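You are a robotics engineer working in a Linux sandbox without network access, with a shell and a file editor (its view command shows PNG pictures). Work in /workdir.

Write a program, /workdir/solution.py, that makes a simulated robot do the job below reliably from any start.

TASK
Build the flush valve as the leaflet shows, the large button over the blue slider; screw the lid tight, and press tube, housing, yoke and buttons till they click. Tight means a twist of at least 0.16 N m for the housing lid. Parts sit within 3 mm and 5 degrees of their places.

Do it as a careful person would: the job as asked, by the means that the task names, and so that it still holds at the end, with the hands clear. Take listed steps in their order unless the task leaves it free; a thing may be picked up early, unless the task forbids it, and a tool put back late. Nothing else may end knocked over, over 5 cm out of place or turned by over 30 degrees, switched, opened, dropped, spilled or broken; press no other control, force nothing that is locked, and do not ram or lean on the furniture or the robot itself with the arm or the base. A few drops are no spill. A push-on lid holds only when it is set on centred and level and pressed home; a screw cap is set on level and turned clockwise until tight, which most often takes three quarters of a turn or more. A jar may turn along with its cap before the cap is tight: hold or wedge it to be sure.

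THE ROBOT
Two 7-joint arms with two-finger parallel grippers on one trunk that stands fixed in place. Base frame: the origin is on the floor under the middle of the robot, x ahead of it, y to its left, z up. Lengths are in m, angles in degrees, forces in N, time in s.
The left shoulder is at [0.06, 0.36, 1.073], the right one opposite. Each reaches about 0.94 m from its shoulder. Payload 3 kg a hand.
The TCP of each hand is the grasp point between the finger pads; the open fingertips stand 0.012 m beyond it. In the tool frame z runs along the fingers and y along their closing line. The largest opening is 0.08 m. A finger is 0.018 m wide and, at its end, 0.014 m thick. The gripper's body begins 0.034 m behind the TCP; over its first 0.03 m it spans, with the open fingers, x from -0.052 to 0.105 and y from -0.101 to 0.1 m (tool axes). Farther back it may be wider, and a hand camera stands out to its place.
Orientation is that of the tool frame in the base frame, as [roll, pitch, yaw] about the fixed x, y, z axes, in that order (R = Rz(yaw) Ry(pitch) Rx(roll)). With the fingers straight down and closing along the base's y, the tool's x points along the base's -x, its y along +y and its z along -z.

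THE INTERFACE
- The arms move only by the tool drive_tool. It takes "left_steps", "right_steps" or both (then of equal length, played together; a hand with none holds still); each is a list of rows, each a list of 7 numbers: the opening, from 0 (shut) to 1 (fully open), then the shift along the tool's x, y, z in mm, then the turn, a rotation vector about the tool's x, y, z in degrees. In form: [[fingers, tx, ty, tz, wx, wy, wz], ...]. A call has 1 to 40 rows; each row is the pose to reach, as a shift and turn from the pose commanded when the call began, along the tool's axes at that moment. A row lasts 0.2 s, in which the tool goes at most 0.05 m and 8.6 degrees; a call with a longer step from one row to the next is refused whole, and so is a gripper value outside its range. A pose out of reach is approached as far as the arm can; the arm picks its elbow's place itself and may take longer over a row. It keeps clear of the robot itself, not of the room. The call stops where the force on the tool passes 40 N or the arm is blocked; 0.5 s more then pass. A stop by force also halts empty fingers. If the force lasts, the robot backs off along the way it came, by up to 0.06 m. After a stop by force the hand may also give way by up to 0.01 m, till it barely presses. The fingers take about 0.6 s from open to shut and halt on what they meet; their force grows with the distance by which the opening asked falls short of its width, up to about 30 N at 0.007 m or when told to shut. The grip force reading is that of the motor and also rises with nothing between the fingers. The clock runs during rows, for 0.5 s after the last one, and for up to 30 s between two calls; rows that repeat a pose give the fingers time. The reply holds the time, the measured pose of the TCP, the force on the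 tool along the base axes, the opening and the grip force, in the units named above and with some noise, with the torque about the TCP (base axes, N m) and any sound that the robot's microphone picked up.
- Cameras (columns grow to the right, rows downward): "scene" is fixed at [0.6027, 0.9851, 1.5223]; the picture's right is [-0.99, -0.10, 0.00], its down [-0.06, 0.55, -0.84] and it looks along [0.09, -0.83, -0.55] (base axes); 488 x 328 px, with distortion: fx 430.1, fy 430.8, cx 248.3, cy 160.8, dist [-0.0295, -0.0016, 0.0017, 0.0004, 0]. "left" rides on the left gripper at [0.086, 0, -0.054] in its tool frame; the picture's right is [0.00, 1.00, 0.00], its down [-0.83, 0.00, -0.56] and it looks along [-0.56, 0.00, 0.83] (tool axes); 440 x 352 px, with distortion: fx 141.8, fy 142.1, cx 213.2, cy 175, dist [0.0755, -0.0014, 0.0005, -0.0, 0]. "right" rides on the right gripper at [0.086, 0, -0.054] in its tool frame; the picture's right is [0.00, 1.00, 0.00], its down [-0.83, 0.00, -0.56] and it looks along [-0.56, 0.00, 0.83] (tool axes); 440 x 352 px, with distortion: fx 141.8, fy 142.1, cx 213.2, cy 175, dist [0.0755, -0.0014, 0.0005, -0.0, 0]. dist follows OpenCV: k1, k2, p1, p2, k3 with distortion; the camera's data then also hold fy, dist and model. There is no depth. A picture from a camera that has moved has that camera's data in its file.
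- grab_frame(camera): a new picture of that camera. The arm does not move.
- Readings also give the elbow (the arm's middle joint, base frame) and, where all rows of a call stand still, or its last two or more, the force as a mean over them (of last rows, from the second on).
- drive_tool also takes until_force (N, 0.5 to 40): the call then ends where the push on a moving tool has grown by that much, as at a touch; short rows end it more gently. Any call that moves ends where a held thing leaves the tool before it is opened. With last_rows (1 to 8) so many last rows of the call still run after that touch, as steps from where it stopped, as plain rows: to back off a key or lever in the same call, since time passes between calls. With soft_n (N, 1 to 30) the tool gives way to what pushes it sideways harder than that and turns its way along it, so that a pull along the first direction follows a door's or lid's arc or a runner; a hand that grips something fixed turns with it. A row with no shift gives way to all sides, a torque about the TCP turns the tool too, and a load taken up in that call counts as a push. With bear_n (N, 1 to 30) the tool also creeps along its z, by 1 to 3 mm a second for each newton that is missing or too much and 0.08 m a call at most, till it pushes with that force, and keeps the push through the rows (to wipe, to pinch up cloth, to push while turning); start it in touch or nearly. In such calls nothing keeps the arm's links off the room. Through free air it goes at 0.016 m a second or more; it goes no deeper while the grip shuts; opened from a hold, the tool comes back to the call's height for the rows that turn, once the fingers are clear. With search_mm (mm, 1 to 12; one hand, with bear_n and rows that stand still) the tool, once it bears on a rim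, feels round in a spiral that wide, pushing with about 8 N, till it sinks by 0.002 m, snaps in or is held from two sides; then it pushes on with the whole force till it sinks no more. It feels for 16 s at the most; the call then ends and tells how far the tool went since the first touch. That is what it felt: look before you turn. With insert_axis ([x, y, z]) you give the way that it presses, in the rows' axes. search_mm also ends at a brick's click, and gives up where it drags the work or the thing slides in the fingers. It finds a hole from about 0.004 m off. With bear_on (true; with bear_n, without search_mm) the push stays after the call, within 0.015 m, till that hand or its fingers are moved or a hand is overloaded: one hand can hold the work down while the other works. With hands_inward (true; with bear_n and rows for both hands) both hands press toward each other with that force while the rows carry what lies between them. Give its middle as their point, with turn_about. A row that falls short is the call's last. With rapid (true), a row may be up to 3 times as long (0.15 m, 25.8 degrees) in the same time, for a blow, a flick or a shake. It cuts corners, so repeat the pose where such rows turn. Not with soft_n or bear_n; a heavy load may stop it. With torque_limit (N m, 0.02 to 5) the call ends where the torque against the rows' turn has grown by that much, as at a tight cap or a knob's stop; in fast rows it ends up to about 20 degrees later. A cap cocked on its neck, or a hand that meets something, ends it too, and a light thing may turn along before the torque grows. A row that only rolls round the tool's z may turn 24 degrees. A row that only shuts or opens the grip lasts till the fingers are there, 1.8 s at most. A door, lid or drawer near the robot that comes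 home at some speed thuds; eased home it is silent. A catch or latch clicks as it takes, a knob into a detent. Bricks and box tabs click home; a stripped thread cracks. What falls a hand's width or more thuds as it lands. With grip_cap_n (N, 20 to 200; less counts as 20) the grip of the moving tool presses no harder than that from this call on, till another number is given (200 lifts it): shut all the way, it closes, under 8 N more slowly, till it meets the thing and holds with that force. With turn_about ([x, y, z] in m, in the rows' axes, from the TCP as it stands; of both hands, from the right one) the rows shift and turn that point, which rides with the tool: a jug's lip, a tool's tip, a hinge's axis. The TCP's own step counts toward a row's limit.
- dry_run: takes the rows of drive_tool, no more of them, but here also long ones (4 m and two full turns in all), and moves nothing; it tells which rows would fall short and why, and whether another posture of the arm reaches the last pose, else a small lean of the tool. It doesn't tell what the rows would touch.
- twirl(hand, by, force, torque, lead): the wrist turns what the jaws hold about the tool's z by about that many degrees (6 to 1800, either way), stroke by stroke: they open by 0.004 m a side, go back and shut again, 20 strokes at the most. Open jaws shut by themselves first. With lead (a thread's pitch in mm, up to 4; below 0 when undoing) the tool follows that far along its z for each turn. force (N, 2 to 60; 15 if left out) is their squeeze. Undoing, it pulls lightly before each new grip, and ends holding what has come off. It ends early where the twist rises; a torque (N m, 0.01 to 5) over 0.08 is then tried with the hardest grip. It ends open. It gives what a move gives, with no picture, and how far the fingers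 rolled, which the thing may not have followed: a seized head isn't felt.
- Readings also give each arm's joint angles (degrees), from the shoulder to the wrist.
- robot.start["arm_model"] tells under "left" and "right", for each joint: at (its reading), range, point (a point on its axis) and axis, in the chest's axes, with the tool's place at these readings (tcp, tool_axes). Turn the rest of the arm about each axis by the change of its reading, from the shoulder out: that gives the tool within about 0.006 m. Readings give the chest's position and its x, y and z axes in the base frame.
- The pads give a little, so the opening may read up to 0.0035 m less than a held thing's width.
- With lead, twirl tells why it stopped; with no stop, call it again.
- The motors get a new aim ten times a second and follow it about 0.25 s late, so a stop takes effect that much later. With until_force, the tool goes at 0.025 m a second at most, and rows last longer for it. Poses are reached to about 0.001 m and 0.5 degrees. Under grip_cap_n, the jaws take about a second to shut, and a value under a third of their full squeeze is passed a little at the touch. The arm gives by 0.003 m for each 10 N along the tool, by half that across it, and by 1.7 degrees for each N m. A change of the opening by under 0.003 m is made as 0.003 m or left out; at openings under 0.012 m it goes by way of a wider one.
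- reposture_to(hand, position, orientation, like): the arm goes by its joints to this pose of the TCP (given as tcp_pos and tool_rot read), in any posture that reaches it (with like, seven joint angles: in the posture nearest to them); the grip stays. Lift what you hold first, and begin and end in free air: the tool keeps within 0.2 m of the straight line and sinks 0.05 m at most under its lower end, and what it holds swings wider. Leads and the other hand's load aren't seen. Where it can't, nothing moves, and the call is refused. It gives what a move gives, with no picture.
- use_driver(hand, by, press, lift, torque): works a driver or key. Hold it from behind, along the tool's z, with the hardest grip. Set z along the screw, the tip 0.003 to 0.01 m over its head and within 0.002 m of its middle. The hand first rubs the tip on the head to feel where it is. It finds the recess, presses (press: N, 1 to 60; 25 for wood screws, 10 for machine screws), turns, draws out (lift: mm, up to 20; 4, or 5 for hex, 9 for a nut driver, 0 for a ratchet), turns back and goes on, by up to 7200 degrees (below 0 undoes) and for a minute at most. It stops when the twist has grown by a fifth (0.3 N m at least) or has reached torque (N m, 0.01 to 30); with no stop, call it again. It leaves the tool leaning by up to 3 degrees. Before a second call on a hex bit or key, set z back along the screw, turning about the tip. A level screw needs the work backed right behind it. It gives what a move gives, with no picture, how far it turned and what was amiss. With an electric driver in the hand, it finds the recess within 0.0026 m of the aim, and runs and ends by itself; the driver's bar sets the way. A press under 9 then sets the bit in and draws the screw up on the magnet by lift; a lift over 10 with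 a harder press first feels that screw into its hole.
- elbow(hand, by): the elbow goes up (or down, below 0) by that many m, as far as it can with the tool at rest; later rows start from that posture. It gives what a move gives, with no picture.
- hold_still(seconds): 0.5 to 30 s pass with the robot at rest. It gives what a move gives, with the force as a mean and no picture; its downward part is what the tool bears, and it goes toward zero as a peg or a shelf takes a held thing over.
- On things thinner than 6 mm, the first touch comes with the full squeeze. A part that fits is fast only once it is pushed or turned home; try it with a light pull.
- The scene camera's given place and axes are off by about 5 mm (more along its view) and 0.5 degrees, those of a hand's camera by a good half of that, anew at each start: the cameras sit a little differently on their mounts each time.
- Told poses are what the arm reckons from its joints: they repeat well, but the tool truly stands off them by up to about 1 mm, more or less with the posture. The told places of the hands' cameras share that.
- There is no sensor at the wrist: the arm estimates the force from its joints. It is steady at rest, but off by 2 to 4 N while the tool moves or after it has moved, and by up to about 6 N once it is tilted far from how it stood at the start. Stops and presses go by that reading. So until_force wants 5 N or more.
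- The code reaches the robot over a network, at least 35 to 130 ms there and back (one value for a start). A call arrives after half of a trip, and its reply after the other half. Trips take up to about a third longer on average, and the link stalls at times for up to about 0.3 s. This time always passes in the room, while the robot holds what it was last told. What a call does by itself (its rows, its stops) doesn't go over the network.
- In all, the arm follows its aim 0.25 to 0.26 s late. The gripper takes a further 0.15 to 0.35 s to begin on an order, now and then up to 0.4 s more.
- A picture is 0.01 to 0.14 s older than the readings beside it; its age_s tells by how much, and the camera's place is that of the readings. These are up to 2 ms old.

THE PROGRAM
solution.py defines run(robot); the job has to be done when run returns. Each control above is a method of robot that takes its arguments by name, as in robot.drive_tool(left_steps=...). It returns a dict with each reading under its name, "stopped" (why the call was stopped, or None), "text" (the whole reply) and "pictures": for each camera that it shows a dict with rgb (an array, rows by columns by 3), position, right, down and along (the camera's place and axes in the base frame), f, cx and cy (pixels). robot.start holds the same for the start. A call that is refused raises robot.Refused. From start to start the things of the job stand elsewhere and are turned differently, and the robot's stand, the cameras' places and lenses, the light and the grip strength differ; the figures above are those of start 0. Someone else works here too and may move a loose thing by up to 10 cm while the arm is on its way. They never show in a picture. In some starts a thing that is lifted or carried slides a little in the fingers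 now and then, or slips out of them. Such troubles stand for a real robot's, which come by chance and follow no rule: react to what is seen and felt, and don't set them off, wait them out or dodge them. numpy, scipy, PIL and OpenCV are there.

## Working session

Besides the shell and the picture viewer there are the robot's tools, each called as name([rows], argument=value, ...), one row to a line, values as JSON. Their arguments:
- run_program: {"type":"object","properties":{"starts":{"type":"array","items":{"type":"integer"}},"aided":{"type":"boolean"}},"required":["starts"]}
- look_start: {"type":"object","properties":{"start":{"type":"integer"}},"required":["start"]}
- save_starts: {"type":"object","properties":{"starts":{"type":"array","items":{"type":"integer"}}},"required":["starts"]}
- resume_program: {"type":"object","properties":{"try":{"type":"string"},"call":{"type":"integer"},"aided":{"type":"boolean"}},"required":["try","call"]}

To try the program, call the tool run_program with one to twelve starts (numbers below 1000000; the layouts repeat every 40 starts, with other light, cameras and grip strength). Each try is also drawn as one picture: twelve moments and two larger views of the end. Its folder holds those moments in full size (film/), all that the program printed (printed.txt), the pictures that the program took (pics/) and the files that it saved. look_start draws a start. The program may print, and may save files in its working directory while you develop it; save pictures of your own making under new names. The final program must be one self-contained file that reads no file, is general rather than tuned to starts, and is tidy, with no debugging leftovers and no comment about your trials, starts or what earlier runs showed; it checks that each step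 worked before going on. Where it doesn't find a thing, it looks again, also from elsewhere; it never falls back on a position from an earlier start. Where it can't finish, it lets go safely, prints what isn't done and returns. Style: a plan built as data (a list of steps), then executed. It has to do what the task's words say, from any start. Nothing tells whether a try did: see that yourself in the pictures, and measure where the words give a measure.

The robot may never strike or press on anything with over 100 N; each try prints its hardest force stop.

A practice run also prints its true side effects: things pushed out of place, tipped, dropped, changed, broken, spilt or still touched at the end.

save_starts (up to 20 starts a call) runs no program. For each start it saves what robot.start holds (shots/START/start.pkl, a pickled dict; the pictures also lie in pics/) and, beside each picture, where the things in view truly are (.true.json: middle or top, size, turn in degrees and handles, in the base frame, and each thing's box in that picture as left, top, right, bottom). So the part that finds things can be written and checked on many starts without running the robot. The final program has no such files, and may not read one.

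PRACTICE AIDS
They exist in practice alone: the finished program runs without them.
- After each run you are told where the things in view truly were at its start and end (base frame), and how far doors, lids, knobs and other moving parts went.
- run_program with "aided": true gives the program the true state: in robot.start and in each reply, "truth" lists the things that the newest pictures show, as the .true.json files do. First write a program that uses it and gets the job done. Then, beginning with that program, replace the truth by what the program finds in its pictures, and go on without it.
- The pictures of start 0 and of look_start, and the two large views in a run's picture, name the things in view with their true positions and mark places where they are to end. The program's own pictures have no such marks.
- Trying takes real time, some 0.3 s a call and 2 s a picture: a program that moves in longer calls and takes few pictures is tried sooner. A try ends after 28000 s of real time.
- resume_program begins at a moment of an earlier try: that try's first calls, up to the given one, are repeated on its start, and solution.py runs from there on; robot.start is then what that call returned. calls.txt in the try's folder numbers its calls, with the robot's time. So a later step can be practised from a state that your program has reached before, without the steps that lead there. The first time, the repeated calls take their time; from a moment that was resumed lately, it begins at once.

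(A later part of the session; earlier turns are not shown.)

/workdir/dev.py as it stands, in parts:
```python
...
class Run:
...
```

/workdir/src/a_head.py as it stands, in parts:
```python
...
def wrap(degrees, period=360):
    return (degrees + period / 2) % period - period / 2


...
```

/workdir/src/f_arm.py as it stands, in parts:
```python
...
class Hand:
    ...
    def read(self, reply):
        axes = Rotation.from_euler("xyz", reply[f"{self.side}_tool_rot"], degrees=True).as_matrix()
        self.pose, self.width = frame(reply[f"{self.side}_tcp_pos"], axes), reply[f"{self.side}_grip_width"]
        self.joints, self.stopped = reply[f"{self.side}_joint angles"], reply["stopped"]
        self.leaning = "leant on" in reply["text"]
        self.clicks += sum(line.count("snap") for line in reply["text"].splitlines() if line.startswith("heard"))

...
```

run_program(starts=[77,78,79,84,85,86,87,88,89,90,91,92], aided=true)

```text
start 77: the program ran to its end; ended at 987 s after 525 calls; force stops 0; side effects: none; picture: runs/029_start77/film.png
truly, at the start (base frame, m): valve seat middle [0.702, -0.078, 0.761], turned -116.0 degrees; valve seal middle [0.672, 0.067, 0.748], turned -125.0 degrees; ring float middle [0.602, 0.176, 0.757], turned -99.0 degrees; guide post middle [0.832, -0.354, 0.788], turned -106.0 degrees; level slider middle [0.672, -0.194, 0.752], turned -80.0 degrees; guide post middle [0.817, -0.406, 0.788], turned -106.0 degrees; level slider middle [0.553, -0.262, 0.752], turned -75.0 degrees; lift tube middle [0.849, -0.294, 0.804], turned -106.0 degrees; valve housing middle [0.86, 0.019, 0.785], turned -64.0 degrees; housing lid middle [0.721, 0.212, 0.748], turned -102.0 degrees; button yoke middle [0.655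, -0.455, 0.752], turned -101.0 degrees; large push button middle [0.725, -0.232, 0.749], turned -84.0 degrees; small push button middle [0.725, -0.299, 0.749], turned -63.0 degrees
truly, at the end (base frame, m): valve seat middle [0.733, -0.057, 0.761], turned -176.0 degrees; level slider middle [0.774, -0.055, 0.83], turned -177.0 degrees; level slider middle [0.692, -0.059, 0.83], turned -177.0 degrees; lift tube middle [0.733, -0.057, 0.826], turned -147.0 degrees; valve housing middle [0.733, -0.057, 0.819], turned -177.0 degrees; housing lid middle [0.733, -0.057, 0.86], turned -167.0 degrees; button yoke middle [0.733, -0.057, 0.889], turned -177.0 degrees; large push button middle [0.745, -0.056, 0.902], turned -177.0 degrees; small push button middle [0.715, -0.058, 0.902], turned -177.0 degrees; post stand middle [0.833, -0.35, 0.754], turned -106.0 degrees

start 78: the program ran to its end; ended at 935 s after 490 calls; force stops 0; side effects: none; picture: runs/029_start78/film.png
truly, at the start (base frame, m): valve seat middle [0.727, -0.036, 0.761], turned -98.0 degrees; valve seal middle [0.609, 0.061, 0.748], turned -82.0 degrees; ring float middle [0.622, 0.173, 0.757], turned -86.0 degrees; guide post middle [0.801, -0.387, 0.788], turned -100.0 degrees; level slider middle [0.66, -0.25, 0.752], turned -75.0 degrees; guide post middle [0.791, -0.44, 0.788], turned -100.0 degrees; level slider middle [0.707, -0.216, 0.752], turned -42.0 degrees; lift tube middle [0.812, -0.326, 0.804], turned -100.0 degrees; valve housing middle [0.75, 0.127, 0.785], turned -93.0 degrees; housing lid middle [0.809, 0.261, 0.748], turned -52.0 degrees; button yoke middle [0.683, -0.417, 0.752], turned -108.0 degrees; large push button middle [0.599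, -0.171, 0.749], turned -113.0 degrees; small push button middle [0.605, -0.223, 0.749], turned -69.0 degrees; post stand middle [0.801, -0.383, 0.754], turned -100.0 degrees
truly, at the end (base frame, m): valve seat middle [0.747, -0.018, 0.761], turned -179.0 degrees; guide post middle [0.788, -0.017, 0.844], turned 1.0 degrees; level slider middle [0.788, -0.018, 0.83], turned -179.0 degrees; level slider middle [0.706, -0.018, 0.83], turned -179.0 degrees; lift tube middle [0.748, -0.017, 0.826], turned -164.0 degrees; valve housing middle [0.747, -0.018, 0.819], turned -179.0 degrees; housing lid middle [0.747, -0.018, 0.86], turned -151.0 degrees; button yoke middle [0.747, -0.018, 0.889], turned -180.0 degrees; large push button middle [0.76, -0.018, 0.902], turned -180.0 degrees; small push button middle [0.729, -0.018, 0.902], turned -179.0 degrees; post stand middle [0.801, -0.383, 0.754], turned -100.0 degrees

start 79: the program ran to its end; ended at 994 s after 526 calls; force stops 0; side effects: none; picture: runs/029_start79/film.png
truly, at the start (base frame, m): valve seat middle [0.679, -0.106, 0.761], turned -91.0 degrees; valve seal middle [0.709, -0.013, 0.748], turned -94.0 degrees; ring float middle [0.611, 0.108, 0.757], turned -87.0 degrees; guide post middle [0.85, -0.371, 0.788], turned -65.0 degrees; level slider middle [0.581, -0.246, 0.752], turned -104.0 degrees; guide post middle [0.873, -0.42, 0.788], turned -65.0 degrees; level slider middle [0.697, -0.207, 0.752], turned -92.0 degrees; lift tube middle [0.824, -0.315, 0.804], turned -65.0 degrees; valve housing middle [0.878, 0.088, 0.785], turned -81.0 degrees; housing lid middle [0.746, 0.194, 0.748], turned -102.0 degrees; button yoke middle [0.67, -0.399, 0.752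], turned -130.0 degrees; large push button middle [0.792, -0.115, 0.749], turned -67.0 degrees; small push button middle [0.586, -0.322, 0.749], turned -123.0 degrees
truly, at the end (base frame, m): valve seat middle [0.707, -0.093, 0.761], turned -149.0 degrees; level slider middle [0.671, -0.114, 0.83], turned -150.0 degrees; valve housing middle [0.707, -0.093, 0.819], turned -150.0 degrees; housing lid middle [0.707, -0.093, 0.86], turned -171.0 degrees; button yoke middle [0.707, -0.093, 0.889], turned -150.0 degrees; large push button middle [0.717, -0.087, 0.902], turned -149.0 degrees; small push button middle [0.691, -0.102, 0.902], turned -150.0 degrees; post stand middle [0.848, -0.368, 0.754], turned -65.0 degrees

start 84: the program ran to its end; ended at 867 s after 463 calls; force stops 0; side effects: none; picture: runs/029_start84/film.png
truly, at the start (base frame, m): valve seat middle [0.735, -0.095, 0.761], turned -82.0 degrees; valve seal middle [0.593, 0.037, 0.748], turned -58.0 degrees; ring float middle [0.637, 0.129, 0.757], turned -96.0 degrees; guide post middle [0.813, -0.271, 0.788], turned -90.0 degrees; level slider middle [0.594, -0.147, 0.752], turned -88.0 degrees; guide post middle [0.813, -0.325, 0.788], turned -90.0 degrees; level slider middle [0.66, -0.346, 0.752], turned -93.0 degrees; lift tube middle [0.812, -0.209, 0.804], turned -90.0 degrees; valve housing middle [0.726, 0.096, 0.785], turned -99.0 degrees; housing lid middle [0.672, 0.267, 0.748], turned -94.0 degrees; button yoke middle [0.711, -0.419, 0.752], turned -88.0 degrees; large push button middle [0.67, -0.25, 0.749], turned -65.0 degrees; small push button middle [0.579, -0.257, 0.749], turned -118.0 degrees; post stand middle [0.813, -0.267, 0.754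], turned -90.0 degrees; valve leaflet middle [0.998, -0.005, 0.873], turned -82.0 degrees
truly, at the end (base frame, m): valve seat middle [0.754, -0.086, 0.761], turned -127.0 degrees; valve housing middle [0.754, -0.086, 0.819], turned -128.0 degrees; housing lid middle [0.754, -0.086, 0.86], turned -169.0 degrees
install: the yoke is not where it was

start 85: the program ran to its end; ended at 1035 s after 536 calls; force stops 0; side effects: none; picture: runs/029_start85/film.png
truly, at the start (base frame, m): valve seat middle [0.724, -0.065, 0.761], turned -110.0 degrees; valve seal middle [0.584, -0.025, 0.748], turned -77.0 degrees; ring float middle [0.586, 0.072, 0.757], turned -126.0 degrees; guide post middle [0.86, -0.331, 0.788], turned -120.0 degrees; level slider middle [0.647, -0.243, 0.752], turned -118.0 degrees; guide post middle [0.833, -0.378, 0.788], turned -120.0 degrees; level slider middle [0.557, -0.225, 0.752], turned -100.0 degrees; lift tube middle [0.892, -0.278, 0.804], turned -120.0 degrees; valve housing middle [0.7, 0.146, 0.785], turned -72.0 degrees; housing lid middle [0.691, 0.284, 0.748], turned -111.0 degrees; button yoke middle [0.706, -0.463, 0.752], turned -67.0 degrees; large push button middle [0.728, -0.246, 0.749], turned -69.0 degrees; small push button middle [0.663, -0.323, 0.749], turned -65.0 degrees
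truly, at the end (base frame, m): valve seat middle [0.736, 0.023, 0.761], turned 159.0 degrees; level slider middle [0.774, 0.008, 0.83], turned 158.0 degrees; level slider middle [0.698, 0.038, 0.83], turned 158.0 degrees; valve housing middle [0.736, 0.023, 0.819], turned 158.0 degrees; housing lid middle [0.736, 0.023, 0.86], turned 139.0 degrees; button yoke middle [0.736, 0.023, 0.889], turned 157.0 degrees; large push button middle [0.748, 0.018, 0.902], turned 157.0 degrees; small push button middle [0.719, 0.029, 0.902], turned 157.0 degrees; post stand middle [0.862, -0.328, 0.754], turned -120.0 degrees
inspect: the seat is not where it was
install: the post #1 has slipped out of the fingers

start 86: the program ran to its end; ended at 1050 s after 569 calls; force stops 0; side effects: none; picture: runs/029_start86/film.png
truly, at the start (base frame, m): valve seat middle [0.66, -0.068, 0.761], turned -119.0 degrees; valve seal middle [0.627, 0.069, 0.748], turned -91.0 degrees; ring float middle [0.594, 0.138, 0.757], turned -78.0 degrees; guide post middle [0.821, -0.307, 0.788], turned -67.0 degrees; level slider middle [0.557, -0.162, 0.752], turned -110.0 degrees; guide post middle [0.842, -0.356, 0.788], turned -67.0 degrees; level slider middle [0.696, -0.181, 0.752], turned -101.0 degrees; lift tube middle [0.796, -0.25, 0.804], turned -67.0 degrees; valve housing middle [0.704, 0.101, 0.785], turned -91.0 degrees; housing lid middle [0.603, 0.226, 0.748], turned -124.0 degrees; button yoke middle [0.614, -0.438, 0.752], turned -95.0 degrees; large push button middle [0.68, -0.23, 0.749], turned -93.0 degrees; small push button middle [0.673, -0.29, 0.749], turned -126.0 degrees; post stand middle [0.819, -0.303, 0.754], turned -67.0 degrees
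truly, at the end (base frame, m): valve seat middle [0.692, -0.047, 0.761], turned -133.0 degrees; valve seal middle [0.692, -0.046, 0.782], turned -149.0 degrees; ring float middle [0.692, -0.046, 0.813], turned -106.0 degrees; guide post middle [0.72, -0.016, 0.844], turned -133.0 degrees; level slider middle [0.72, -0.016, 0.83], turned -133.0 degrees; level slider middle [0.664, -0.076, 0.83], turned -133.0 degrees; valve housing middle [0.692, -0.047, 0.819], turned -133.0 degrees; housing lid middle [0.692, -0.047, 0.86], turned -147.0 degrees; button yoke middle [0.692, -0.047, 0.889], turned -133.0 degrees; post stand middle [0.819, -0.303, 0.754], turned -67.0 degrees

start 87: the program ran to its end; ended at 1193 s after 633 calls; force stops 0; side effects: none; picture: runs/029_start87/film.png
truly, at the start (base frame, m): valve seat middle [0.694, -0.089, 0.761], turned -105.0 degrees; valve seal middle [0.708, 0.065, 0.748], turned -125.0 degrees; ring float middle [0.684, 0.178, 0.757], turned -74.0 degrees; guide post middle [0.797, -0.303, 0.788], turned -78.0 degrees; level slider middle [0.557, -0.185, 0.752], turned -136.0 degrees; guide post middle [0.808, -0.355, 0.788], turned -78.0 degrees; level slider middle [0.553, -0.268, 0.752], turned -84.0 degrees; lift tube middle [0.784, -0.242, 0.804], turned -78.0 degrees; valve housing middle [0.804, 0.06, 0.785], turned -66.0 degrees; housing lid middle [0.777, 0.197, 0.748], turned -94.0 degrees; button yoke middle [0.584, -0.388, 0.752], turned -112.0 degrees; large push button middle [0.579, -0.113, 0.749], turned -45.0 degrees; small push button middle [0.61, -0.266, 0.749], turned -87.0 degrees
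truly, at the end (base frame, m): valve seat middle [0.727, -0.074, 0.761], turned 141.0 degrees; valve seal middle [0.726, -0.074, 0.782], turned 119.0 degrees; guide post middle [0.695, -0.048, 0.844], turned -39.0 degrees; level slider middle [0.695, -0.048, 0.83], turned 141.0 degrees; valve housing middle [0.727, -0.074, 0.819], turned 140.0 degrees; housing lid middle [0.727, -0.074, 0.86], turned 124.0 degrees; button yoke middle [0.727, -0.074, 0.889], turned 141.0 degrees; large push button middle [0.736, -0.082, 0.902], turned -39.0 degrees; small push button middle [0.713, -0.062, 0.902], turned 141.0 degrees; post stand middle [0.796, -0.299, 0.754], turned -78.0 degrees

start 88: the program ran to its end; ended at 873 s after 473 calls; force stops 0; side effects: none; picture: runs/029_start88/film.png
truly, at the start (base frame, m): valve seat middle [0.678, -0.082, 0.761], turned -76.0 degrees; valve seal middle [0.569, 0.01, 0.748], turned -109.0 degrees; ring float middle [0.619, 0.179, 0.757], turned -88.0 degrees; guide post middle [0.824, -0.363, 0.788], turned -68.0 degrees; level slider middle [0.722, -0.177, 0.752], turned -97.0 degrees; guide post middle [0.844, -0.413, 0.788], turned -68.0 degrees; level slider middle [0.648, -0.31, 0.752], turned -80.0 degrees; lift tube middle [0.8, -0.306, 0.804], turned -68.0 degrees; valve housing middle [0.706, 0.053, 0.785], turned -65.0 degrees; housing lid middle [0.818, 0.216, 0.748], turned -80.0 degrees; button yoke middle [0.689, -0.459, 0.752], turned -77.0 degrees; large push button middle [0.692, -0.256, 0.749], turned -69.0 degrees; small push button middle [0.594, -0.173, 0.749], turned -87.0 degrees; post stand middle [0.822, -0.359, 0.754], turned -68.0 degrees
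truly, at the end (base frame, m): valve seat middle [0.616, -0.063, 0.761], turned -141.0 degrees; guide post middle [0.648, -0.037, 0.844], turned 39.0 degrees; level slider middle [0.648, -0.037, 0.83], turned -141.0 degrees; level slider middle [0.585, -0.088, 0.83], turned -141.0 degrees; valve housing middle [0.616, -0.063, 0.819], turned -141.0 degrees; housing lid middle [0.616, -0.063, 0.86], turned -171.0 degrees; button yoke middle [0.616, -0.063, 0.889], turned -141.0 degrees; large push button middle [0.625, -0.055, 0.902], turned -141.0 degrees; small push button middle [0.602, -0.074, 0.902], turned -141.0 degrees; post stand middle [0.822, -0.359, 0.754], turned -68.0 degrees
inspect: the seat is not where it was

start 89: the program ran to its end; ended at 798 s after 423 calls; force stops 0; side effects: none; picture: runs/029_start89/film.png
truly, at the start (base frame, m): valve seat middle [0.658, -0.09, 0.761], turned -104.0 degrees; valve seal middle [0.64, 0.063, 0.748], turned -86.0 degrees; ring float middle [0.707, 0.174, 0.757], turned -122.0 degrees; guide post middle [0.809, -0.31, 0.788], turned -64.0 degrees; level slider middle [0.571, -0.166, 0.752], turned -129.0 degrees; guide post middle [0.833, -0.358, 0.788], turned -64.0 degrees; level slider middle [0.607, -0.231, 0.752], turned -98.0 degrees; lift tube middle [0.782, -0.254, 0.804], turned -64.0 degrees; valve housing middle [0.821, 0.03, 0.785], turned -74.0 degrees; housing lid middle [0.603, 0.23, 0.748], turned -82.0 degrees; button yoke middle [0.604, -0.448, 0.752], turned -64.0 degrees; large push button middle [0.683, -0.214, 0.749], turned -57.0 degrees; small push button middle [0.623, -0.34, 0.749], turned -96.0 degrees
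truly, at the end (base frame, m): valve seat middle [0.672, -0.085, 0.761], turned 48.0 degrees; valve seal middle [0.672, -0.084, 0.782], turned 51.0 degrees; ring float middle [0.672, -0.084, 0.813], turned 14.0 degrees; level slider middle [0.645, -0.115, 0.83], turned -131.0 degrees; valve housing middle [0.672, -0.085, 0.819], turned 49.0 degrees; housing lid middle [0.672, -0.085, 0.86], turned 41.0 degrees; button yoke middle [0.672, -0.085, 0.889], turned 48.0 degrees; large push button middle [0.664, -0.094, 0.902], turned -132.0 degrees; small push button middle [0.684, -0.071, 0.902], turned 48.0 degrees; post stand middle [0.808, -0.306, 0.754], turned -64.0 degrees; worn cartridge middle [0.815, 0.92, 0.777], turned -110.0 degrees

start 90: the program ran to its end; ended at 1404 s after 694 calls; force stops 0; side effects: none; picture: runs/029_start90/film.png
truly, at the start (base frame, m): valve seat middle [0.684, -0.06, 0.761], turned -127.0 degrees; valve seal middle [0.588, 0.047, 0.748], turned -81.0 degrees; ring float middle [0.612, 0.154, 0.757], turned -95.0 degrees; guide post middle [0.785, -0.348, 0.788], turned -84.0 degrees; level slider middle [0.643, -0.201, 0.752], turned -139.0 degrees; guide post middle [0.79, -0.401, 0.788], turned -84.0 degrees; level slider middle [0.559, -0.317, 0.752], turned -75.0 degrees; lift tube middle [0.778, -0.286, 0.804], turned -84.0 degrees; valve housing middle [0.769, 0.102, 0.785], turned -69.0 degrees; housing lid middle [0.799, 0.24, 0.748], turned -68.0 degrees; button yoke middle [0.699, -0.416, 0.752], turned -74.0 degrees; large push button middle [0.791, -0.181, 0.749], turned -58.0 degrees; small push button middle [0.608, -0.281, 0.749], turned -122.0 degrees; post stand middle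 [0.784, -0.344, 0.754], turned -84.0 degrees
truly, at the end (base frame, m): valve seat middle [0.719, -0.046, 0.761], turned -168.0 degrees; level slider middle [0.759, -0.037, 0.83], turned -168.0 degrees; level slider middle [0.679, -0.055, 0.83], turned -168.0 degrees; valve housing middle [0.719, -0.046, 0.819], turned -168.0 degrees; housing lid middle [0.719, -0.046, 0.86], turned -108.0 degrees; button yoke middle [0.719, -0.046, 0.889], turned -168.0 degrees; large push button middle [0.732, -0.043, 0.902], turned -168.0 degrees; small push button middle [0.702, -0.05, 0.902], turned -168.0 degrees; post stand middle [0.784, -0.344, 0.754], turned -84.0 degrees; worn cartridge middle [0.815, 0.92, 0.777], turned -110.0 degrees
install: the housing has slipped out of the fingers
install: the lid has slipped out of the fingers

start 91: the program ran to its end; ended at 1076 s after 552 calls; force stops 0; side effects: none; picture: runs/029_start91/film.png
truly, at the start (base frame, m): valve seat middle [0.703, -0.042, 0.761], turned -90.0 degrees; valve seal middle [0.603, 0.057, 0.748], turned -126.0 degrees; ring float middle [0.68, 0.184, 0.757], turned -125.0 degrees; guide post middle [0.793, -0.238, 0.788], turned -93.0 degrees; level slider middle [0.611, -0.136, 0.752], turned -117.0 degrees; guide post middle [0.79, -0.292, 0.788], turned -93.0 degrees; level slider middle [0.574, -0.303, 0.752], turned -79.0 degrees; lift tube middle [0.796, -0.176, 0.804], turned -93.0 degrees; valve housing middle [0.836, 0.093, 0.785], turned -109.0 degrees; housing lid middle [0.717, 0.283, 0.748], turned -123.0 degrees; button yoke middle [0.649, -0.424, 0.752], turned -81.0 degrees; large push button middle [0.682, -0.199, 0.749], turned -60.0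 degrees; small push button middle [0.634, -0.326, 0.749], turned -99.0 degrees; post stand middle [0.793, -0.234, 0.754], turned -93.0 degrees
truly, at the end (base frame, m): valve seat middle [0.729, -0.023, 0.761], turned -135.0 degrees; level slider middle [0.7, -0.051, 0.83], turned -136.0 degrees; valve housing middle [0.729, -0.023, 0.819], turned -136.0 degrees; housing lid middle [0.729, -0.023, 0.86], turned 168.0 degrees; button yoke middle [0.729, -0.023, 0.889], turned -135.0 degrees; large push button middle [0.738, -0.014, 0.902], turned -135.0 degrees; small push button middle [0.717, -0.036, 0.902], turned -135.0 degrees

start 92: the program ran to its end; ended at 981 s after 499 calls; force stops 0; side effects: none; picture: runs/029_start92/film.png
truly, at the start (base frame, m): valve seat middle [0.712, -0.077, 0.761], turned -58.0 degrees; valve seal middle [0.593, 0.047, 0.748], turned -54.0 degrees; ring float middle [0.618, 0.165, 0.757], turned -89.0 degrees; guide post middle [0.797, -0.369, 0.788], turned -81.0 degrees; level slider middle [0.565, -0.165, 0.752], turned -72.0 degrees; guide post middle [0.805, -0.423, 0.788], turned -81.0 degrees; level slider middle [0.557, -0.206, 0.752], turned -81.0 degrees; lift tube middle [0.787, -0.308, 0.804], turned -81.0 degrees; valve housing middle [0.785, 0.119, 0.785], turned -118.0 degrees; housing lid middle [0.799, 0.271, 0.748], turned -55.0 degrees; button yoke middle [0.582, -0.417, 0.752], turned -77.0 degrees; large push button middle [0.667, -0.255, 0.749], turned -87.0 degrees; small push button middle [0.8, -0.188, 0.749], turned -95.0 degrees; post stand middle [0.796, -0.365, 0.754], turned -81.0 degrees
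truly, at the end (base frame, m): valve seat middle [0.741, -0.063, 0.761], turned -102.0 degrees; level slider middle [0.749, -0.023, 0.83], turned -102.0 degrees; level slider middle [0.733, -0.103, 0.83], turned -102.0 degrees; valve housing middle [0.741, -0.063, 0.819], turned -101.0 degrees; housing lid middle [0.741, -0.063, 0.86], turned -121.0 degrees; button yoke middle [0.741, -0.063, 0.889], turned -101.0 degrees; large push button middle [0.744, -0.051, 0.902], turned -101.0 degrees; small push button middle [0.738, -0.081, 0.902], turned -101.0 degrees; post stand middle [0.796, -0.365, 0.754], turned -81.0 degrees
```

```bash
cd /workdir; cat > chk.py <<'E'
from dev import *
import sys,re
Z0={'valve seal':.782,'ring float':.813,'guide post':.844,'level slider':.830,'lift tube':.826,'valve housing':.819,'housing lid':.860,'button yoke':.889,'large push button':.902,'small push button':.902}
for d in sorted(glob.glob(f'runs/{sys.argv[1]}_*'),key=lambda d:int(d.split('start')[1])):
    r=Run(os.path.basename(d)); last={}
    for c in r.calls:
        if c[0]=='grab_frame':
            seen={}
            for t in c[2].get('truth') or []: seen.setdefault(t['name'],[]).append(t)
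            for k,v in seen.items(): last[k]=v
    s=np.array(last['valve seat'][0]['centre']); bad=[]
    for k,z in Z0.items():
        for t in last[k]:
            c=np.array(t['centre']); rad=np.linalg.norm((c-s)[:2])*1000
            want={'guide post':40.8,'level slider':40.8,'large push button':12.3,'small push button':17.8}.get(k,0)
            if abs(c[2]-z)>0.0015 or abs(rad-want)>2 or min(t['tilt'],180-t['tilt'])>2: bad.append((k,c.tolist(),round(rad,1),t['tilt']))
    tr=open(d+'/trace.txt').read(); tx=''.join(c[2]['text'] for c in r.calls)
    print(d[5:],'OK' if not bad else bad,'snaps',tx.count('snap'),'strokes',tr.count('STROKE'),'leant',tx.count('leant'),'thud',tx.count('thud'),'search',tr.count('search_mm'),'mishaps',tr.count('!!MISHAP'),'CRASH'*('CRASH' in tr))
E
python3 chk.py 028; python3 chk.py 029; for s in 87 89; do sed -n '/^TIGHTEN/,/^TAKE/p' runs/029_start$s/trace.txt | grep -E "bear_n': 23(, 'to|})|sc0.*of\[|^STROKE" | cut -c1-175; done
```

```text
028_start65 OK snaps 5 strokes 9 leant 0 thud 0 search 0 mishaps 0 
028_start66 OK snaps 5 strokes 6 leant 0 thud 0 search 0 mishaps 1 
028_start67 OK snaps 5 strokes 7 leant 0 thud 0 search 1 mishaps 0 
028_start68 OK snaps 5 strokes 9 leant 3 thud 0 search 0 mishaps 3 
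028_start69 [('ring float', [0.711, -0.089, 0.813], np.float64(26.4), 0)] snaps 5 strokes 12 leant 0 thud 0 search 0 mishaps 1 
028_start70 OK snaps 5 strokes 6 leant 0 thud 0 search 0 mishaps 1 
028_start71 OK snaps 5 strokes 7 leant 0 thud 0 search 0 mishaps 0 
028_start72 OK snaps 5 strokes 9 leant 0 thud 0 search 0 mishaps 1 
028_start73 OK snaps 5 strokes 12 leant 0 thud 0 search 0 mishaps 0 
028_start74 OK snaps 5 strokes 8 leant 0 thud 1 search 0 mishaps 1 
028_start75 OK snaps 5 strokes 8 leant 0 thud 0 search 0 mishaps 0 
028_start76 OK snaps 5 strokes 8 leant 0 thud 0 search 0 mishaps 1 
029_start77 OK snaps 5 strokes 11 leant 0 thud 0 search 0 mishaps 0 
029_start78 OK snaps 5 strokes 8 leant 0 thud 0 search 0 mishaps 0 
029_start79 OK snaps 5 strokes 11 leant 0 thud 0 search 0 mishaps 0 
029_start84 OK snaps 5 strokes 6 leant 0 thud 0 search 0 mishaps 1 
029_start85 OK snaps 5 strokes 6 leant 0 thud 0 search 0 mishaps 2 
029_start86 OK snaps 5 strokes 15 leant 0 thud 0 search 0 mishaps 0 
029_start87 OK snaps 5 strokes 16 leant 0 thud 0 search 1 mishaps 0 
029_start88 [('ring float', [0.616, -0.061, 0.813], np.float64(2.0), 0)] snaps 5 strokes 7 leant 0 thud 0 search 0 mishaps 1 
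029_start89 OK snaps 5 strokes 6 leant 0 thud 0 search 0 mishaps 0 
029_start90 OK snaps 5 strokes 16 leant 0 thud 1 search 0 mishaps 2 
029_start91 OK snaps 5 strokes 12 leant 0 thud 0 search 0 mishaps 0 
029_start92 [('ring float', [0.713, -0.078, 0.813], np.float64(31.8), 0)] snaps 5 strokes 10 leant 0 thud 0 search 0 mishaps 0 
STROKE  cpu23
   #182 t349 r n34 {'bear_n': 23, 'torque_limit': 0.18} p[0.6964, -0.0878, 0.8794] F[-0.2, 0.4, 1.6] Tz0.13 w0.057 q39,18,-14,50,-75  S 12 the torque grew by the amount asked;
  fit98 v190x3 seat..lid at[0.696, -0.087, 0.8603] -106.1 t0 moved[1.3, 1.0, 0.0][0.0, 0.0, -0.0] sc0.63 err[0.0, -0.0, -0.3] yaw106 tilt0 best0 of[63, 57, 54, 52, 52, 53, 52,
STROKE  cpu27
   #196 t380 r n15 {'bear_n': 23} p[0.6975, -0.0861, 0.8791] F[-3.3, 0.5, 23.2] Tz0.26 w0.0564 q38,7,-6,49,-17  
  fit111 v205x3 seat..lid at[0.6972, -0.0867, 0.8599] -106.3 t0 moved[1.2, 0.4, 0.0][0.0, 0.0, -0.2] sc0.65 err[0.2, 0.3, -0.7] yaw155 tilt0 best0 of[64, 57, 55, 53, 53]
STROKE  cpu30
   #210 t405 r n34 {'bear_n': 23, 'torque_limit': 0.18} p[0.6979, -0.0858, 0.879] F[-1.2, 1.6, 2.1] Tz0.18 w0.057 q43,31,-26,53,-142  S 4 the torque grew by the amount asked; 
  fit117 v218x3 seat..lid at[0.6984, -0.0865, 0.8598] -100.4 t0 moved[1.2, 0.2, 0.0][0.0, 0.0, 5.9] sc0.64 err[0.4, -0.5, -0.8] yaw175 tilt0 best0 of[64, 57, 56, 55, 54, 54, 5
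STROKE  cpu35
   #224 t435 r n15 {'bear_n': 23} p[0.7002, -0.0855, 0.8785] F[-4.4, -1.0, 21.4] Tz0.04 w0.0566 q39,8,-6,49,-16  
  fit130 v233x3 seat..lid at[0.7, -0.086, 0.8593] -100.7 t0 moved[1.6, 0.4, 0.0][0.0, 0.0, -0.3] sc0.64 err[-0.0, -0.0, -0.3] yaw-136 tilt0 best0 of[63, 58, 55, 54, 54]
STROKE  cpu38
   #238 t462 r n34 {'bear_n': 23, 'torque_limit': 0.18} p[0.702, -0.0853, 0.8778] F[0.3, -0.8, 1.3] Tz-0.02 w0.0573 q41,21,-18,52,-91  S 10 the torque grew by the amount asked
  fit136 v246x3 seat..lid at[0.7018, -0.0851, 0.8588] -100.7 t0 moved[1.8, 0.9, 0.0][0.0, 0.0, -0.0] sc0.64 err[-0.2, -0.1, -0.8] yaw-67 tilt0 best0 of[63, 57, 54, 54, 52, 53,
STROKE  cpu44
   #252 t494 r n15 {'bear_n': 23} p[0.7027, -0.0844, 0.8773] F[-4.6, 0.2, 23.4] Tz0.08 w0.0568 q39,8,-6,50,-16  
  fit149 v261x3 seat..lid at[0.7028, -0.0842, 0.8583] -100.6 t0 moved[1.0, 0.9, 0.0][0.0, 0.0, 0.0] sc0.65 err[-0.2, -0.2, -1.3] yaw-18 tilt0 best0 of[64, 57, 55, 53, 53]
STROKE  cpu46
   #266 t518 r n34 {'bear_n': 23, 'torque_limit': 0.18} p[0.7044, -0.0836, 0.8773] F[-0.4, -0.3, 1.1] Tz-0.11 w0.0568 q44,32,-27,54,-145  S 3 the torque grew by the amount ask
  fit155 v274x3 seat..lid at[0.7045, -0.0836, 0.8583] -96.7 t0 moved[1.7, 0.6, 0.0][0.0, 0.0, 4.0] sc0.64 err[0.5, 0.4, -0.3] yaw-4 tilt0 best0 of[64, 56, 53, 53, 52, 53, 54, 
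STROKE  cpu51
   #280 t547 r n15 {'bear_n': 23} p[0.7059, -0.0826, 0.877] F[-2.8, -1.8, 22.8] Tz0.12 w0.0568 q40,8,-6,50,-16  
  fit168 v289x3 seat..lid at[0.7049, -0.0833, 0.8578] -97.0 t0 moved[0.4, 0.4, 0.0][0.0, 0.0, -0.4] sc0.64 err[-0.1, -0.3, -0.8] yaw48 tilt0 best0 of[63, 57, 54, 53, 53]
STROKE  cpu54
   #294 t579 r n34 {'bear_n': 23, 'torque_limit': 0.18} p[0.7071, -0.0823, 0.8744] F[0.0, -0.4, 22.6] Tz-0.01 w0.0573 q41,-11,10,50,74  
  fit174 v303x3 seat..lid at[0.707, -0.0819, 0.8558] -97.7 t0 moved[2.1, 1.3, 0.0][0.0, 0.0, -0.7] sc0.63 err[0.0, 0.1, -0.8] yaw-64 tilt0 best0 of[63, 57, 54, 50, 50, 50, 51,
STROKE  cpu59
   #308 t605 r n34 {'bear_n': 23, 'torque_limit': 0.18} p[0.7085, -0.0809, 0.8742] F[-1.7, 0.7, 1.3] Tz0.22 w0.0573 q42,18,-15,52,-83  S 11 the torque grew by the amount asked
  fit187 v316x3 seat..lid at[0.7086, -0.0806, 0.8551] -96.1 t0 moved[1.5, 1.4, 0.0][0.0, 0.0, 1.6] sc0.67 err[0.6, 0.4, -0.5] yaw16 tilt0 best0 of[67, 58, 54, 54, 53, 54, 54, 
STROKE  cpu63
   #322 t636 r n15 {'bear_n': 23} p[0.7098, -0.0798, 0.8739] F[-5.6, -0.2, 23.3] Tz0.05 w0.0573 q41,6,-6,50,-17  
  fit200 v331x3 seat..lid at[0.7097, -0.0802, 0.8547] -96.6 t0 moved[1.1, 0.4, 0.0][0.0, 0.0, -0.5] sc0.66 err[0.7, -0.2, -0.9] yaw65 tilt0 best0 of[65, 59, 55, 52, 53]
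STROKE  cpu66
   #336 t667 r n34 {'bear_n': 23, 'torque_limit': 0.18} p[0.7114, -0.0784, 0.8718] F[-2.8, 2.1, 21.8] Tz-0.07 w0.0568 q42,-12,10,51,74  
  fit206 v345x3 seat..lid at[0.7115, -0.0787, 0.8526] -97.2 t0 moved[1.8, 1.5, 0.0][0.0, 0.0, -0.7] sc0.66 err[0.5, 0.3, -1.0] yaw-46 tilt0 best0 of[66, 60, 56, 53, 54, 54, 54
STROKE  cpu70
   #350 t692 r n34 {'bear_n': 23, 'torque_limit': 0.18} p[0.7137, -0.0779, 0.8716] F[-0.7, 2.8, 0.1] Tz0.0 w0.057 q45,27,-24,53,-135  S 4 the torque grew by the amount asked; 
  fit219 v358x3 seat..lid at[0.7144, -0.0783, 0.8524] -96.1 t0 moved[2.8, 0.4, 0.0][0.0, 0.0, 1.1] sc0.65 err[0.4, -0.3, -1.2] yaw-22 tilt0 best0 of[65, 57, 54, 54, 53, 54, 54
STROKE  cpu75
   #364 t723 r n15 {'bear_n': 23} p[0.7177, -0.0765, 0.8719] F[-0.1, 1.6, 21.5] Tz0.21 w0.0566 q43,6,-5,51,-18  
  fit233 v373x3 seat..lid at[0.7174, -0.0768, 0.852] -113.1 t0 moved[2.9, 1.7, 0.0][0.0, 0.0, -3.1] sc0.65 err[0.4, -0.8, -0.6] yaw11 tilt0 best1 of[58, 65, 58, 56, 53]
STROKE  cpu78
   #378 t748 r n34 {'bear_n': 23, 'torque_limit': 0.18} p[0.7203, -0.0751, 0.8706] F[0.4, 0.1, 1.5] Tz0.0 w0.0573 q45,19,-17,52,-89  S 10 the torque grew by the amount asked; 
  fit243 v386x3 seat..lid at[0.7202, -0.0746, 0.8515] -178.9 t0 moved[2.8, 2.5, 0.0][0.0, 0.0, 4.3] sc0.64 err[0.2, 0.4, -1.1] yaw15 tilt0 best5 of[51, 52, 52, 57, 58, 64, 55,
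STROKE  cpu82
   #392 t779 r n15 {'bear_n': 23} p[0.7225, -0.0742, 0.8679] F[-0.6, 0.9, 23.5] Tz0.08 w0.0566 q44,7,-6,51,-17  
  fit254 v401x3 seat..lid at[0.7227, -0.0745, 0.8515] 138.9 t0 moved[2.7, 0.2, 0.0][0.0, 0.0, -0.2] sc0.64 err[0.7, -0.5, -1.1] yaw17 tilt0 best3 of[52, 51, 54, 63, 56]
STROKE  cpu21
   #163 t309 r n34 {'bear_n': 23, 'torque_limit': 0.18} p[0.6587, -0.0902, 0.8776] F[-2.7, 1.2, 24.3] Tz0.01 w0.0564 q36,-28,22,48,66  
  fit94 v172x3 seat..lid at[0.6585, -0.0903, 0.8589] -105.8 t0 moved[1.4, 1.2, 0.0][0.0, 0.0, -0.8] sc0.77 err[0.5, -0.3, -0.7] yaw-104 tilt0 best0 of[76, 70, 67, 65, 64, 64, 
STROKE  cpu26
   #177 t339 r n34 {'bear_n': 23, 'torque_limit': 0.18} p[0.6596, -0.0887, 0.8756] F[-2.2, -1.4, 24.2] Tz-0.21 w0.0564 q36,-28,22,47,67  
  fit107 v186x3 seat..lid at[0.6596, -0.0893, 0.8568] -106.9 t0 moved[1.0, 1.0, 0.0][0.0, 0.0, -1.1] sc0.75 err[-0.4, -0.3, -0.8] yaw142 tilt0 best0 of[75, 68, 65, 62, 62, 62,
STROKE  cpu31
   #191 t370 r n34 {'bear_n': 23, 'torque_limit': 0.18} p[0.6613, -0.0888, 0.8735] F[-3.1, 0.4, 21.6] Tz-0.02 w0.0564 q37,-28,22,48,67  
  fit120 v200x3 seat..lid at[0.6614, -0.0893, 0.8547] -107.4 t0 moved[1.8, -0.0, 0.0][0.0, 0.0, -0.5] sc0.76 err[0.4, -0.3, -0.9] yaw30 tilt0 best0 of[75, 68, 65, 62, 62, 61, 
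STROKE  cpu36
   #205 t402 r n34 {'bear_n': 23, 'torque_limit': 0.18} p[0.6627, -0.0877, 0.8716] F[-2.4, 0.1, 22.7] Tz-0.06 w0.0564 q37,-27,22,48,67  
  fit133 v214x3 seat..lid at[0.6628, -0.0879, 0.8527] -108.3 t0 moved[1.4, 1.5, 0.0][0.0, 0.0, -0.9] sc0.78 err[0.8, 0.1, -0.9] yaw-83 tilt0 best0 of[78, 71, 67, 66, 64, 64, 6
STROKE  cpu41
   #219 t432 r n34 {'bear_n': 23, 'torque_limit': 0.18} p[0.6656, -0.0877, 0.8686] F[1.1, -0.2, 22.7] Tz0.23 w0.0564 q38,-27,22,47,66  
  fit157 v228x3 seat..lid at[0.666, -0.0876, 0.8515] 98.7 t0 moved[3.3, -0.1, 0.0][0.0, 0.0, 1.0] sc0.75 err[0.0, 0.4, -1.1] yaw8 tilt0 best11 of[62, 59, 59, 60, 60, 61, 62, 6
STROKE  cpu46
   #233 t461 r n15 {'bear_n': 23} p[0.6687, -0.0861, 0.871] F[-1.4, -0.2, 23.0] Tz0.18 w0.057 q35,-11,9,45,-26  
  fit163 v242x3 seat..lid at[0.6694, -0.0862, 0.8515] 48.7 t0 moved[3.2, 1.4, 0.0][0.0, 0.0, 6.0] sc0.76 err[0.4, -0.2, -1.1] yaw8 tilt0 best4 of[63, 63, 67, 75, 75]
```

```bash
cd /workdir; cat > t16.py <<'E'
from dev import *
rows=[]
for d in sorted(glob.glob('runs/02[6-9]_*')):
    r=Run(os.path.basename(d)); C=r.calls
    def yaws(i,step):
        while True:
            i+=step
            if C[i][0]=='grab_frame':
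                t={x['name']:x['yaw'] for x in C[i][2].get('truth') or []}
                if 'valve housing' in t and 'housing lid' in t: return t['valve housing'],t['housing lid']
    for i,c in enumerate(C):
        kw=c[1]
        if kw.get('bear_n')==23 and not kw.get('bear_on') and 'torque_limit' not in kw:
            a,b=yaws(i,-1),yaws(i,1)
            T=[C[k][2]['right_wrist_torque'][2] for k in (i-1,i,i+1)]
            rows.append((wrap(a[0]-b[0]),wrap((a[1]-a[0])-(b[1]-b[0])),*T,C[i][2]['right_wrist_force'][2]))
rows=np.array(rows)
for name,m in (('slipping',rows[:,0]>28),('loose',rows[:,0]<5)):
    x=rows[m]; print(name,len(x),'mean',x.mean(0).round(3),'sd',x.std(0).round(3))
print(rows[rows[:,0]>28][:,1].tolist())
E
python3 t16.py; ls exp; ls runs | head -40 | tr '\n' ' '
```

```text
slipping 32 mean [ 4.4281e+01  4.1880e+00  5.3000e-02  1.9300e-01 -4.0000e-03  2.2766e+01] sd [4.178 3.72  0.108 0.101 0.112 0.659]
loose 61 mean [3.6100e-01 4.9475e+01 8.3000e-02 4.8000e-02 1.6000e-02 2.3010e+01] sd [0.544 1.002 0.108 0.108 0.105 0.73 ]
[0.0, 2.0, 7.0, 4.0, 5.0, 9.0, 0.0, 8.0, 1.0, 11.0, 3.0, 1.0, 5.0, 6.0, 11.0, 1.0, 4.0, 1.0, 3.0, 8.0, 1.0, 2.0, 1.0, 10.0, 2.0, 14.0, 2.0, 0.0, 1.0, 2.0, 3.0, 6.0]
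drop.py
slip.py
tip.py
003_start15 004_start5 005_start4 006_start2 007_start2 008_start2 009_start2 010_start2 011_start2 012_start2 013_start2 014_start2 015_start2 016_start2 017_start0 017_start1 017_start10 017_start11 017_start2 017_start3 017_start4 017_start5 017_start6 017_start7 017_start8 017_start9 018_start2 019_start42 020_start42 021_start40 021_start41 021_start43 021_start44 021_start45 021_start46 021_start47 021_start48 021_start49 021_start50 021_start51 
```

```bash
cd /workdir; for d in runs/00[7-9]_* runs/01[0-8]_start2; do echo "== $d $(wc -l < $d/printed.txt) $(grep -c . $d/calls.txt)"; grep -n -i -E "twirl|hold_still|torque_limit" $d/solution.py | wc -l; done; for n in 012 013 014 015 016; do echo "=== $n"; tail -n 14 runs/${n}_start2/printed.txt | cut -c1-200; done
```

```text
== runs/007_start2 44 185
1
== runs/008_start2 33 235
1
== runs/009_start2 52 282
1
== runs/010_start2 3 286
1
== runs/011_start2 22 326
0
== runs/012_start2 28 328
0
== runs/013_start2 38 340
1
== runs/014_start2 43 395
2
== runs/015_start2 65 492
0
== runs/016_start2 59 610
0
== runs/017_start2 0 26
0
== runs/018_start2 47 145
1
=== 012
85.1 0.8679 30.9 0.01 165.0 -97.0 [] None
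80.0 0.8678 27.7 0.02 160.0 -97.0 [] None
75.2 0.8678 28.9 0.06 155.0 -97.0 [] None
70.1 0.8677 28.4 0.08 150.0 -97.0 [] None
65.1 0.8677 26.6 0.01 145.0 -97.0 [] None
60.2 0.8676 29.0 -0.04 140.0 -97.0 [] None
55.3 0.8676 28.4 -0.09 135.0 -97.0 [] None
50.1 0.8675 28.0 -0.09 130.0 -97.0 [] None
45.3 0.8675 28.7 0.03 125.0 -97.0 [] None
40.1 0.8674 28.9 0.04 120.0 -97.0 [] None
35.2 0.8674 28.5 0.03 115.0 -97.0 [] None
30.1 0.8673 27.7 -0.08 110.0 -97.0 [] None
25.3 0.8673 26.9 -0.03 105.0 -97.0 [] None
20.3 0.8672 27.9 -0.11 100.0 -97.0 [] None
=== 013
136.7 0.8649 30.1 0.27 -161.0 -142.0 [] None
133.4 0.8647 29.3 0.32 -164.0 -145.0 [] None
130.5 0.8646 30.0 0.27 -167.0 -148.0 [] None
127.6 0.8645 28.2 0.27 -170.0 -151.0 [] None
124.3 0.8646 30.2 0.24 -173.0 -154.0 [] None
121.3 0.8644 29.9 0.24 -176.0 -157.0 [] None
118.4 0.8642 30.3 0.29 -179.0 -160.0 [] None
115.4 0.8642 32.2 0.27 178.0 -163.0 [] None
112.3 0.8642 31.5 0.21 175.0 -166.0 [] None
109.3 0.864 27.6 0.17 172.0 -169.0 [] None
106.3 0.8638 28.5 0.27 169.0 -172.0 [] None
103.4 0.863 29.8 0.24 166.0 -174.0 [] None
100.5 0.8628 31.1 0.28 163.0 -177.0 [] None
97.5 0.8627 29.0 0.18 160.0 180.0 [] None
=== 014
  lifted 0.0075 34.0
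   fine 0 [ 0.1  0.1 -0.5] [0.1 0.1 0. ]
    guide post [0.726, -0.045, 0.844] -41.0 0 [0.804, 0.884]
    guide post [0.672, -0.104, 0.866] -41.0 0 [0.825, 0.906]
  lower p=[0.6712, -0.104, 0.8887] rot=[179.8, 0.1, -131.0] F=[-1.6, -0.2, 0.9] T=[-0.02, -0.19, 0.01] w=0.0075 gf=33.9 ['stops so far: 1, the hardest at 40 N', "stopped in row 8 (right hand): the for
    guide post [0.726, -0.045, 0.844] -41.0 0 [0.804, 0.884]
    guide post [0.672, -0.104, 0.857] -41.0 0 [0.817, 0.897]
  bear 8 p=[0.6713, -0.1027, 0.876] rot=[180.0, -0.2, -131.1] F=[-0.7, 0.1, 0.3] T=[-0.06, -0.17, -0.01] w=0.0075 gf=34.4 ['the right tool went since the first touch: [0.0, 0.0015, -0.0126]', 'stops s
    guide post [0.727, -0.044, 0.844] -41.0 0 [0.804, 0.884]
    guide post [0.672, -0.103, 0.844] -41.0 0 [0.804, 0.884]
    valve housing [0.699, -0.073, 0.819] -132.0 0 [0.774, 0.864]
    guide post [0.727, -0.044, 0.844] -41.0 0 [0.804, 0.884]
    guide post [0.671, -0.103, 0.844] -41.0 0 [0.804, 0.884]
    valve housing [0.699, -0.073, 0.819] -132.0 0 [0.774, 0.864]
=== 015
pick yoke p=[0.5985, -0.432, 0.7574] rot=[179.8, 0.0, -87.1] F=[-1.6, 0.8, 0.7] T=[0.0, -0.21, -0.05] w=0.0356 gf=34.4 ['stops so far: 1, the hardest at 40 N']
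  lifted 0.0359 34.3
    valve housing [0.699, -0.075, 0.819] -133.0 0 [0.774, 0.864]
    guide post [0.727, -0.045, 0.844] -43.0 0 [0.804, 0.884]
    guide post [0.672, -0.105, 0.844] -43.0 0 [0.804, 0.884]
    button yoke [0.7, -0.073, 0.956] -132.0 1 [0.943, 0.969]
   fine 4 [0.3 0.2 0.2] [-0.1 -0.  -0.4]
    guide post [0.727, -0.045, 0.844] -43.0 0 [0.804, 0.884]
    guide post [0.672, -0.105, 0.844] -43.0 0 [0.804, 0.884]
    button yoke [0.7, -0.075, 0.901] -133.0 0 [0.888, 0.914]
  lower p=[0.6992, -0.0749, 0.8935] rot=[180.0, -0.1, -133.4] F=[-1.5, -0.4, -1.4] T=[-0.03, -0.13, -0.02] w=0.0359 gf=33.7 ['heard: snap', 'stops so far: 1, the hardest at 40 N', "stopped in row 10 (
    button yoke [0.7, -0.075, 0.889] -133.0 0 [0.876, 0.902]
    guide post [0.728, -0.045, 0.844] -43.0 0 [0.804, 0.884]
    guide post [0.673, -0.105, 0.844] -43.0 0 [0.804, 0.884]
=== 016
  bear 8 p=[0.63, -0.038, 0.9164] rot=[180.0, 0.1, -132.8] F=[-0.9, 0.7, 0.7] T=[-0.21, -0.03, -0.03] w=0.0279 gf=33.5 ['the right tool went since the first touch: [-0.0003, -0.0006, -0.0077]', 'heard
    button yoke [0.643, -0.025, 0.889] -133.0 0 [0.876, 0.901]
    small push button [0.631, -0.038, 0.902] -133.0 0 [0.893, 0.911]
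p=[0.63, -0.0381, 0.9185] rot=[180.0, 0.1, -132.8] F=[-0.8, 0.7, 0.5] T=[-0.22, -0.07, -0.03] w=0.0398 gf=0.0 ['stops so far: 1, the hardest at 40 N']
    button yoke [0.643, -0.026, 0.889] -133.0 0 [0.876, 0.901]
    small push button [0.631, -0.039, 0.902] -133.0 0 [0.893, 0.911]
  lower p=[0.6301, -0.0378, 0.9229] rot=[180.0, 0.0, -132.8] F=[-1.8, -0.2, 0.5] T=[0.1, -0.1, -0.03] w=0.0 gf=27.2 ['stops so far: 1, the hardest at 40 N', "stopped in row 10 (right hand): the force 
    button yoke [0.643, -0.026, 0.889] -133.0 0 [0.876, 0.901]
    small push button [0.631, -0.039, 0.902] -133.0 0 [0.893, 0.911]
  lower p=[0.6305, -0.0377, 0.9229] rot=[180.0, 0.0, -132.8] F=[-1.1, -0.6, 1.4] T=[-0.02, -0.08, -0.02] w=0.0 gf=27.0 ['stops so far: 1, the hardest at 40 N', "stopped in row 12 (right hand): the for
    button yoke [0.643, -0.025, 0.889] -133.0 0 [0.876, 0.901]
    small push button [0.631, -0.038, 0.902] -133.0 0 [0.893, 0.911]
    button yoke [0.643, -0.025, 0.889] -133.0 0 [0.876, 0.901]
    small push button [0.631, -0.038, 0.902] -133.0 0 [0.893, 0.911]
```

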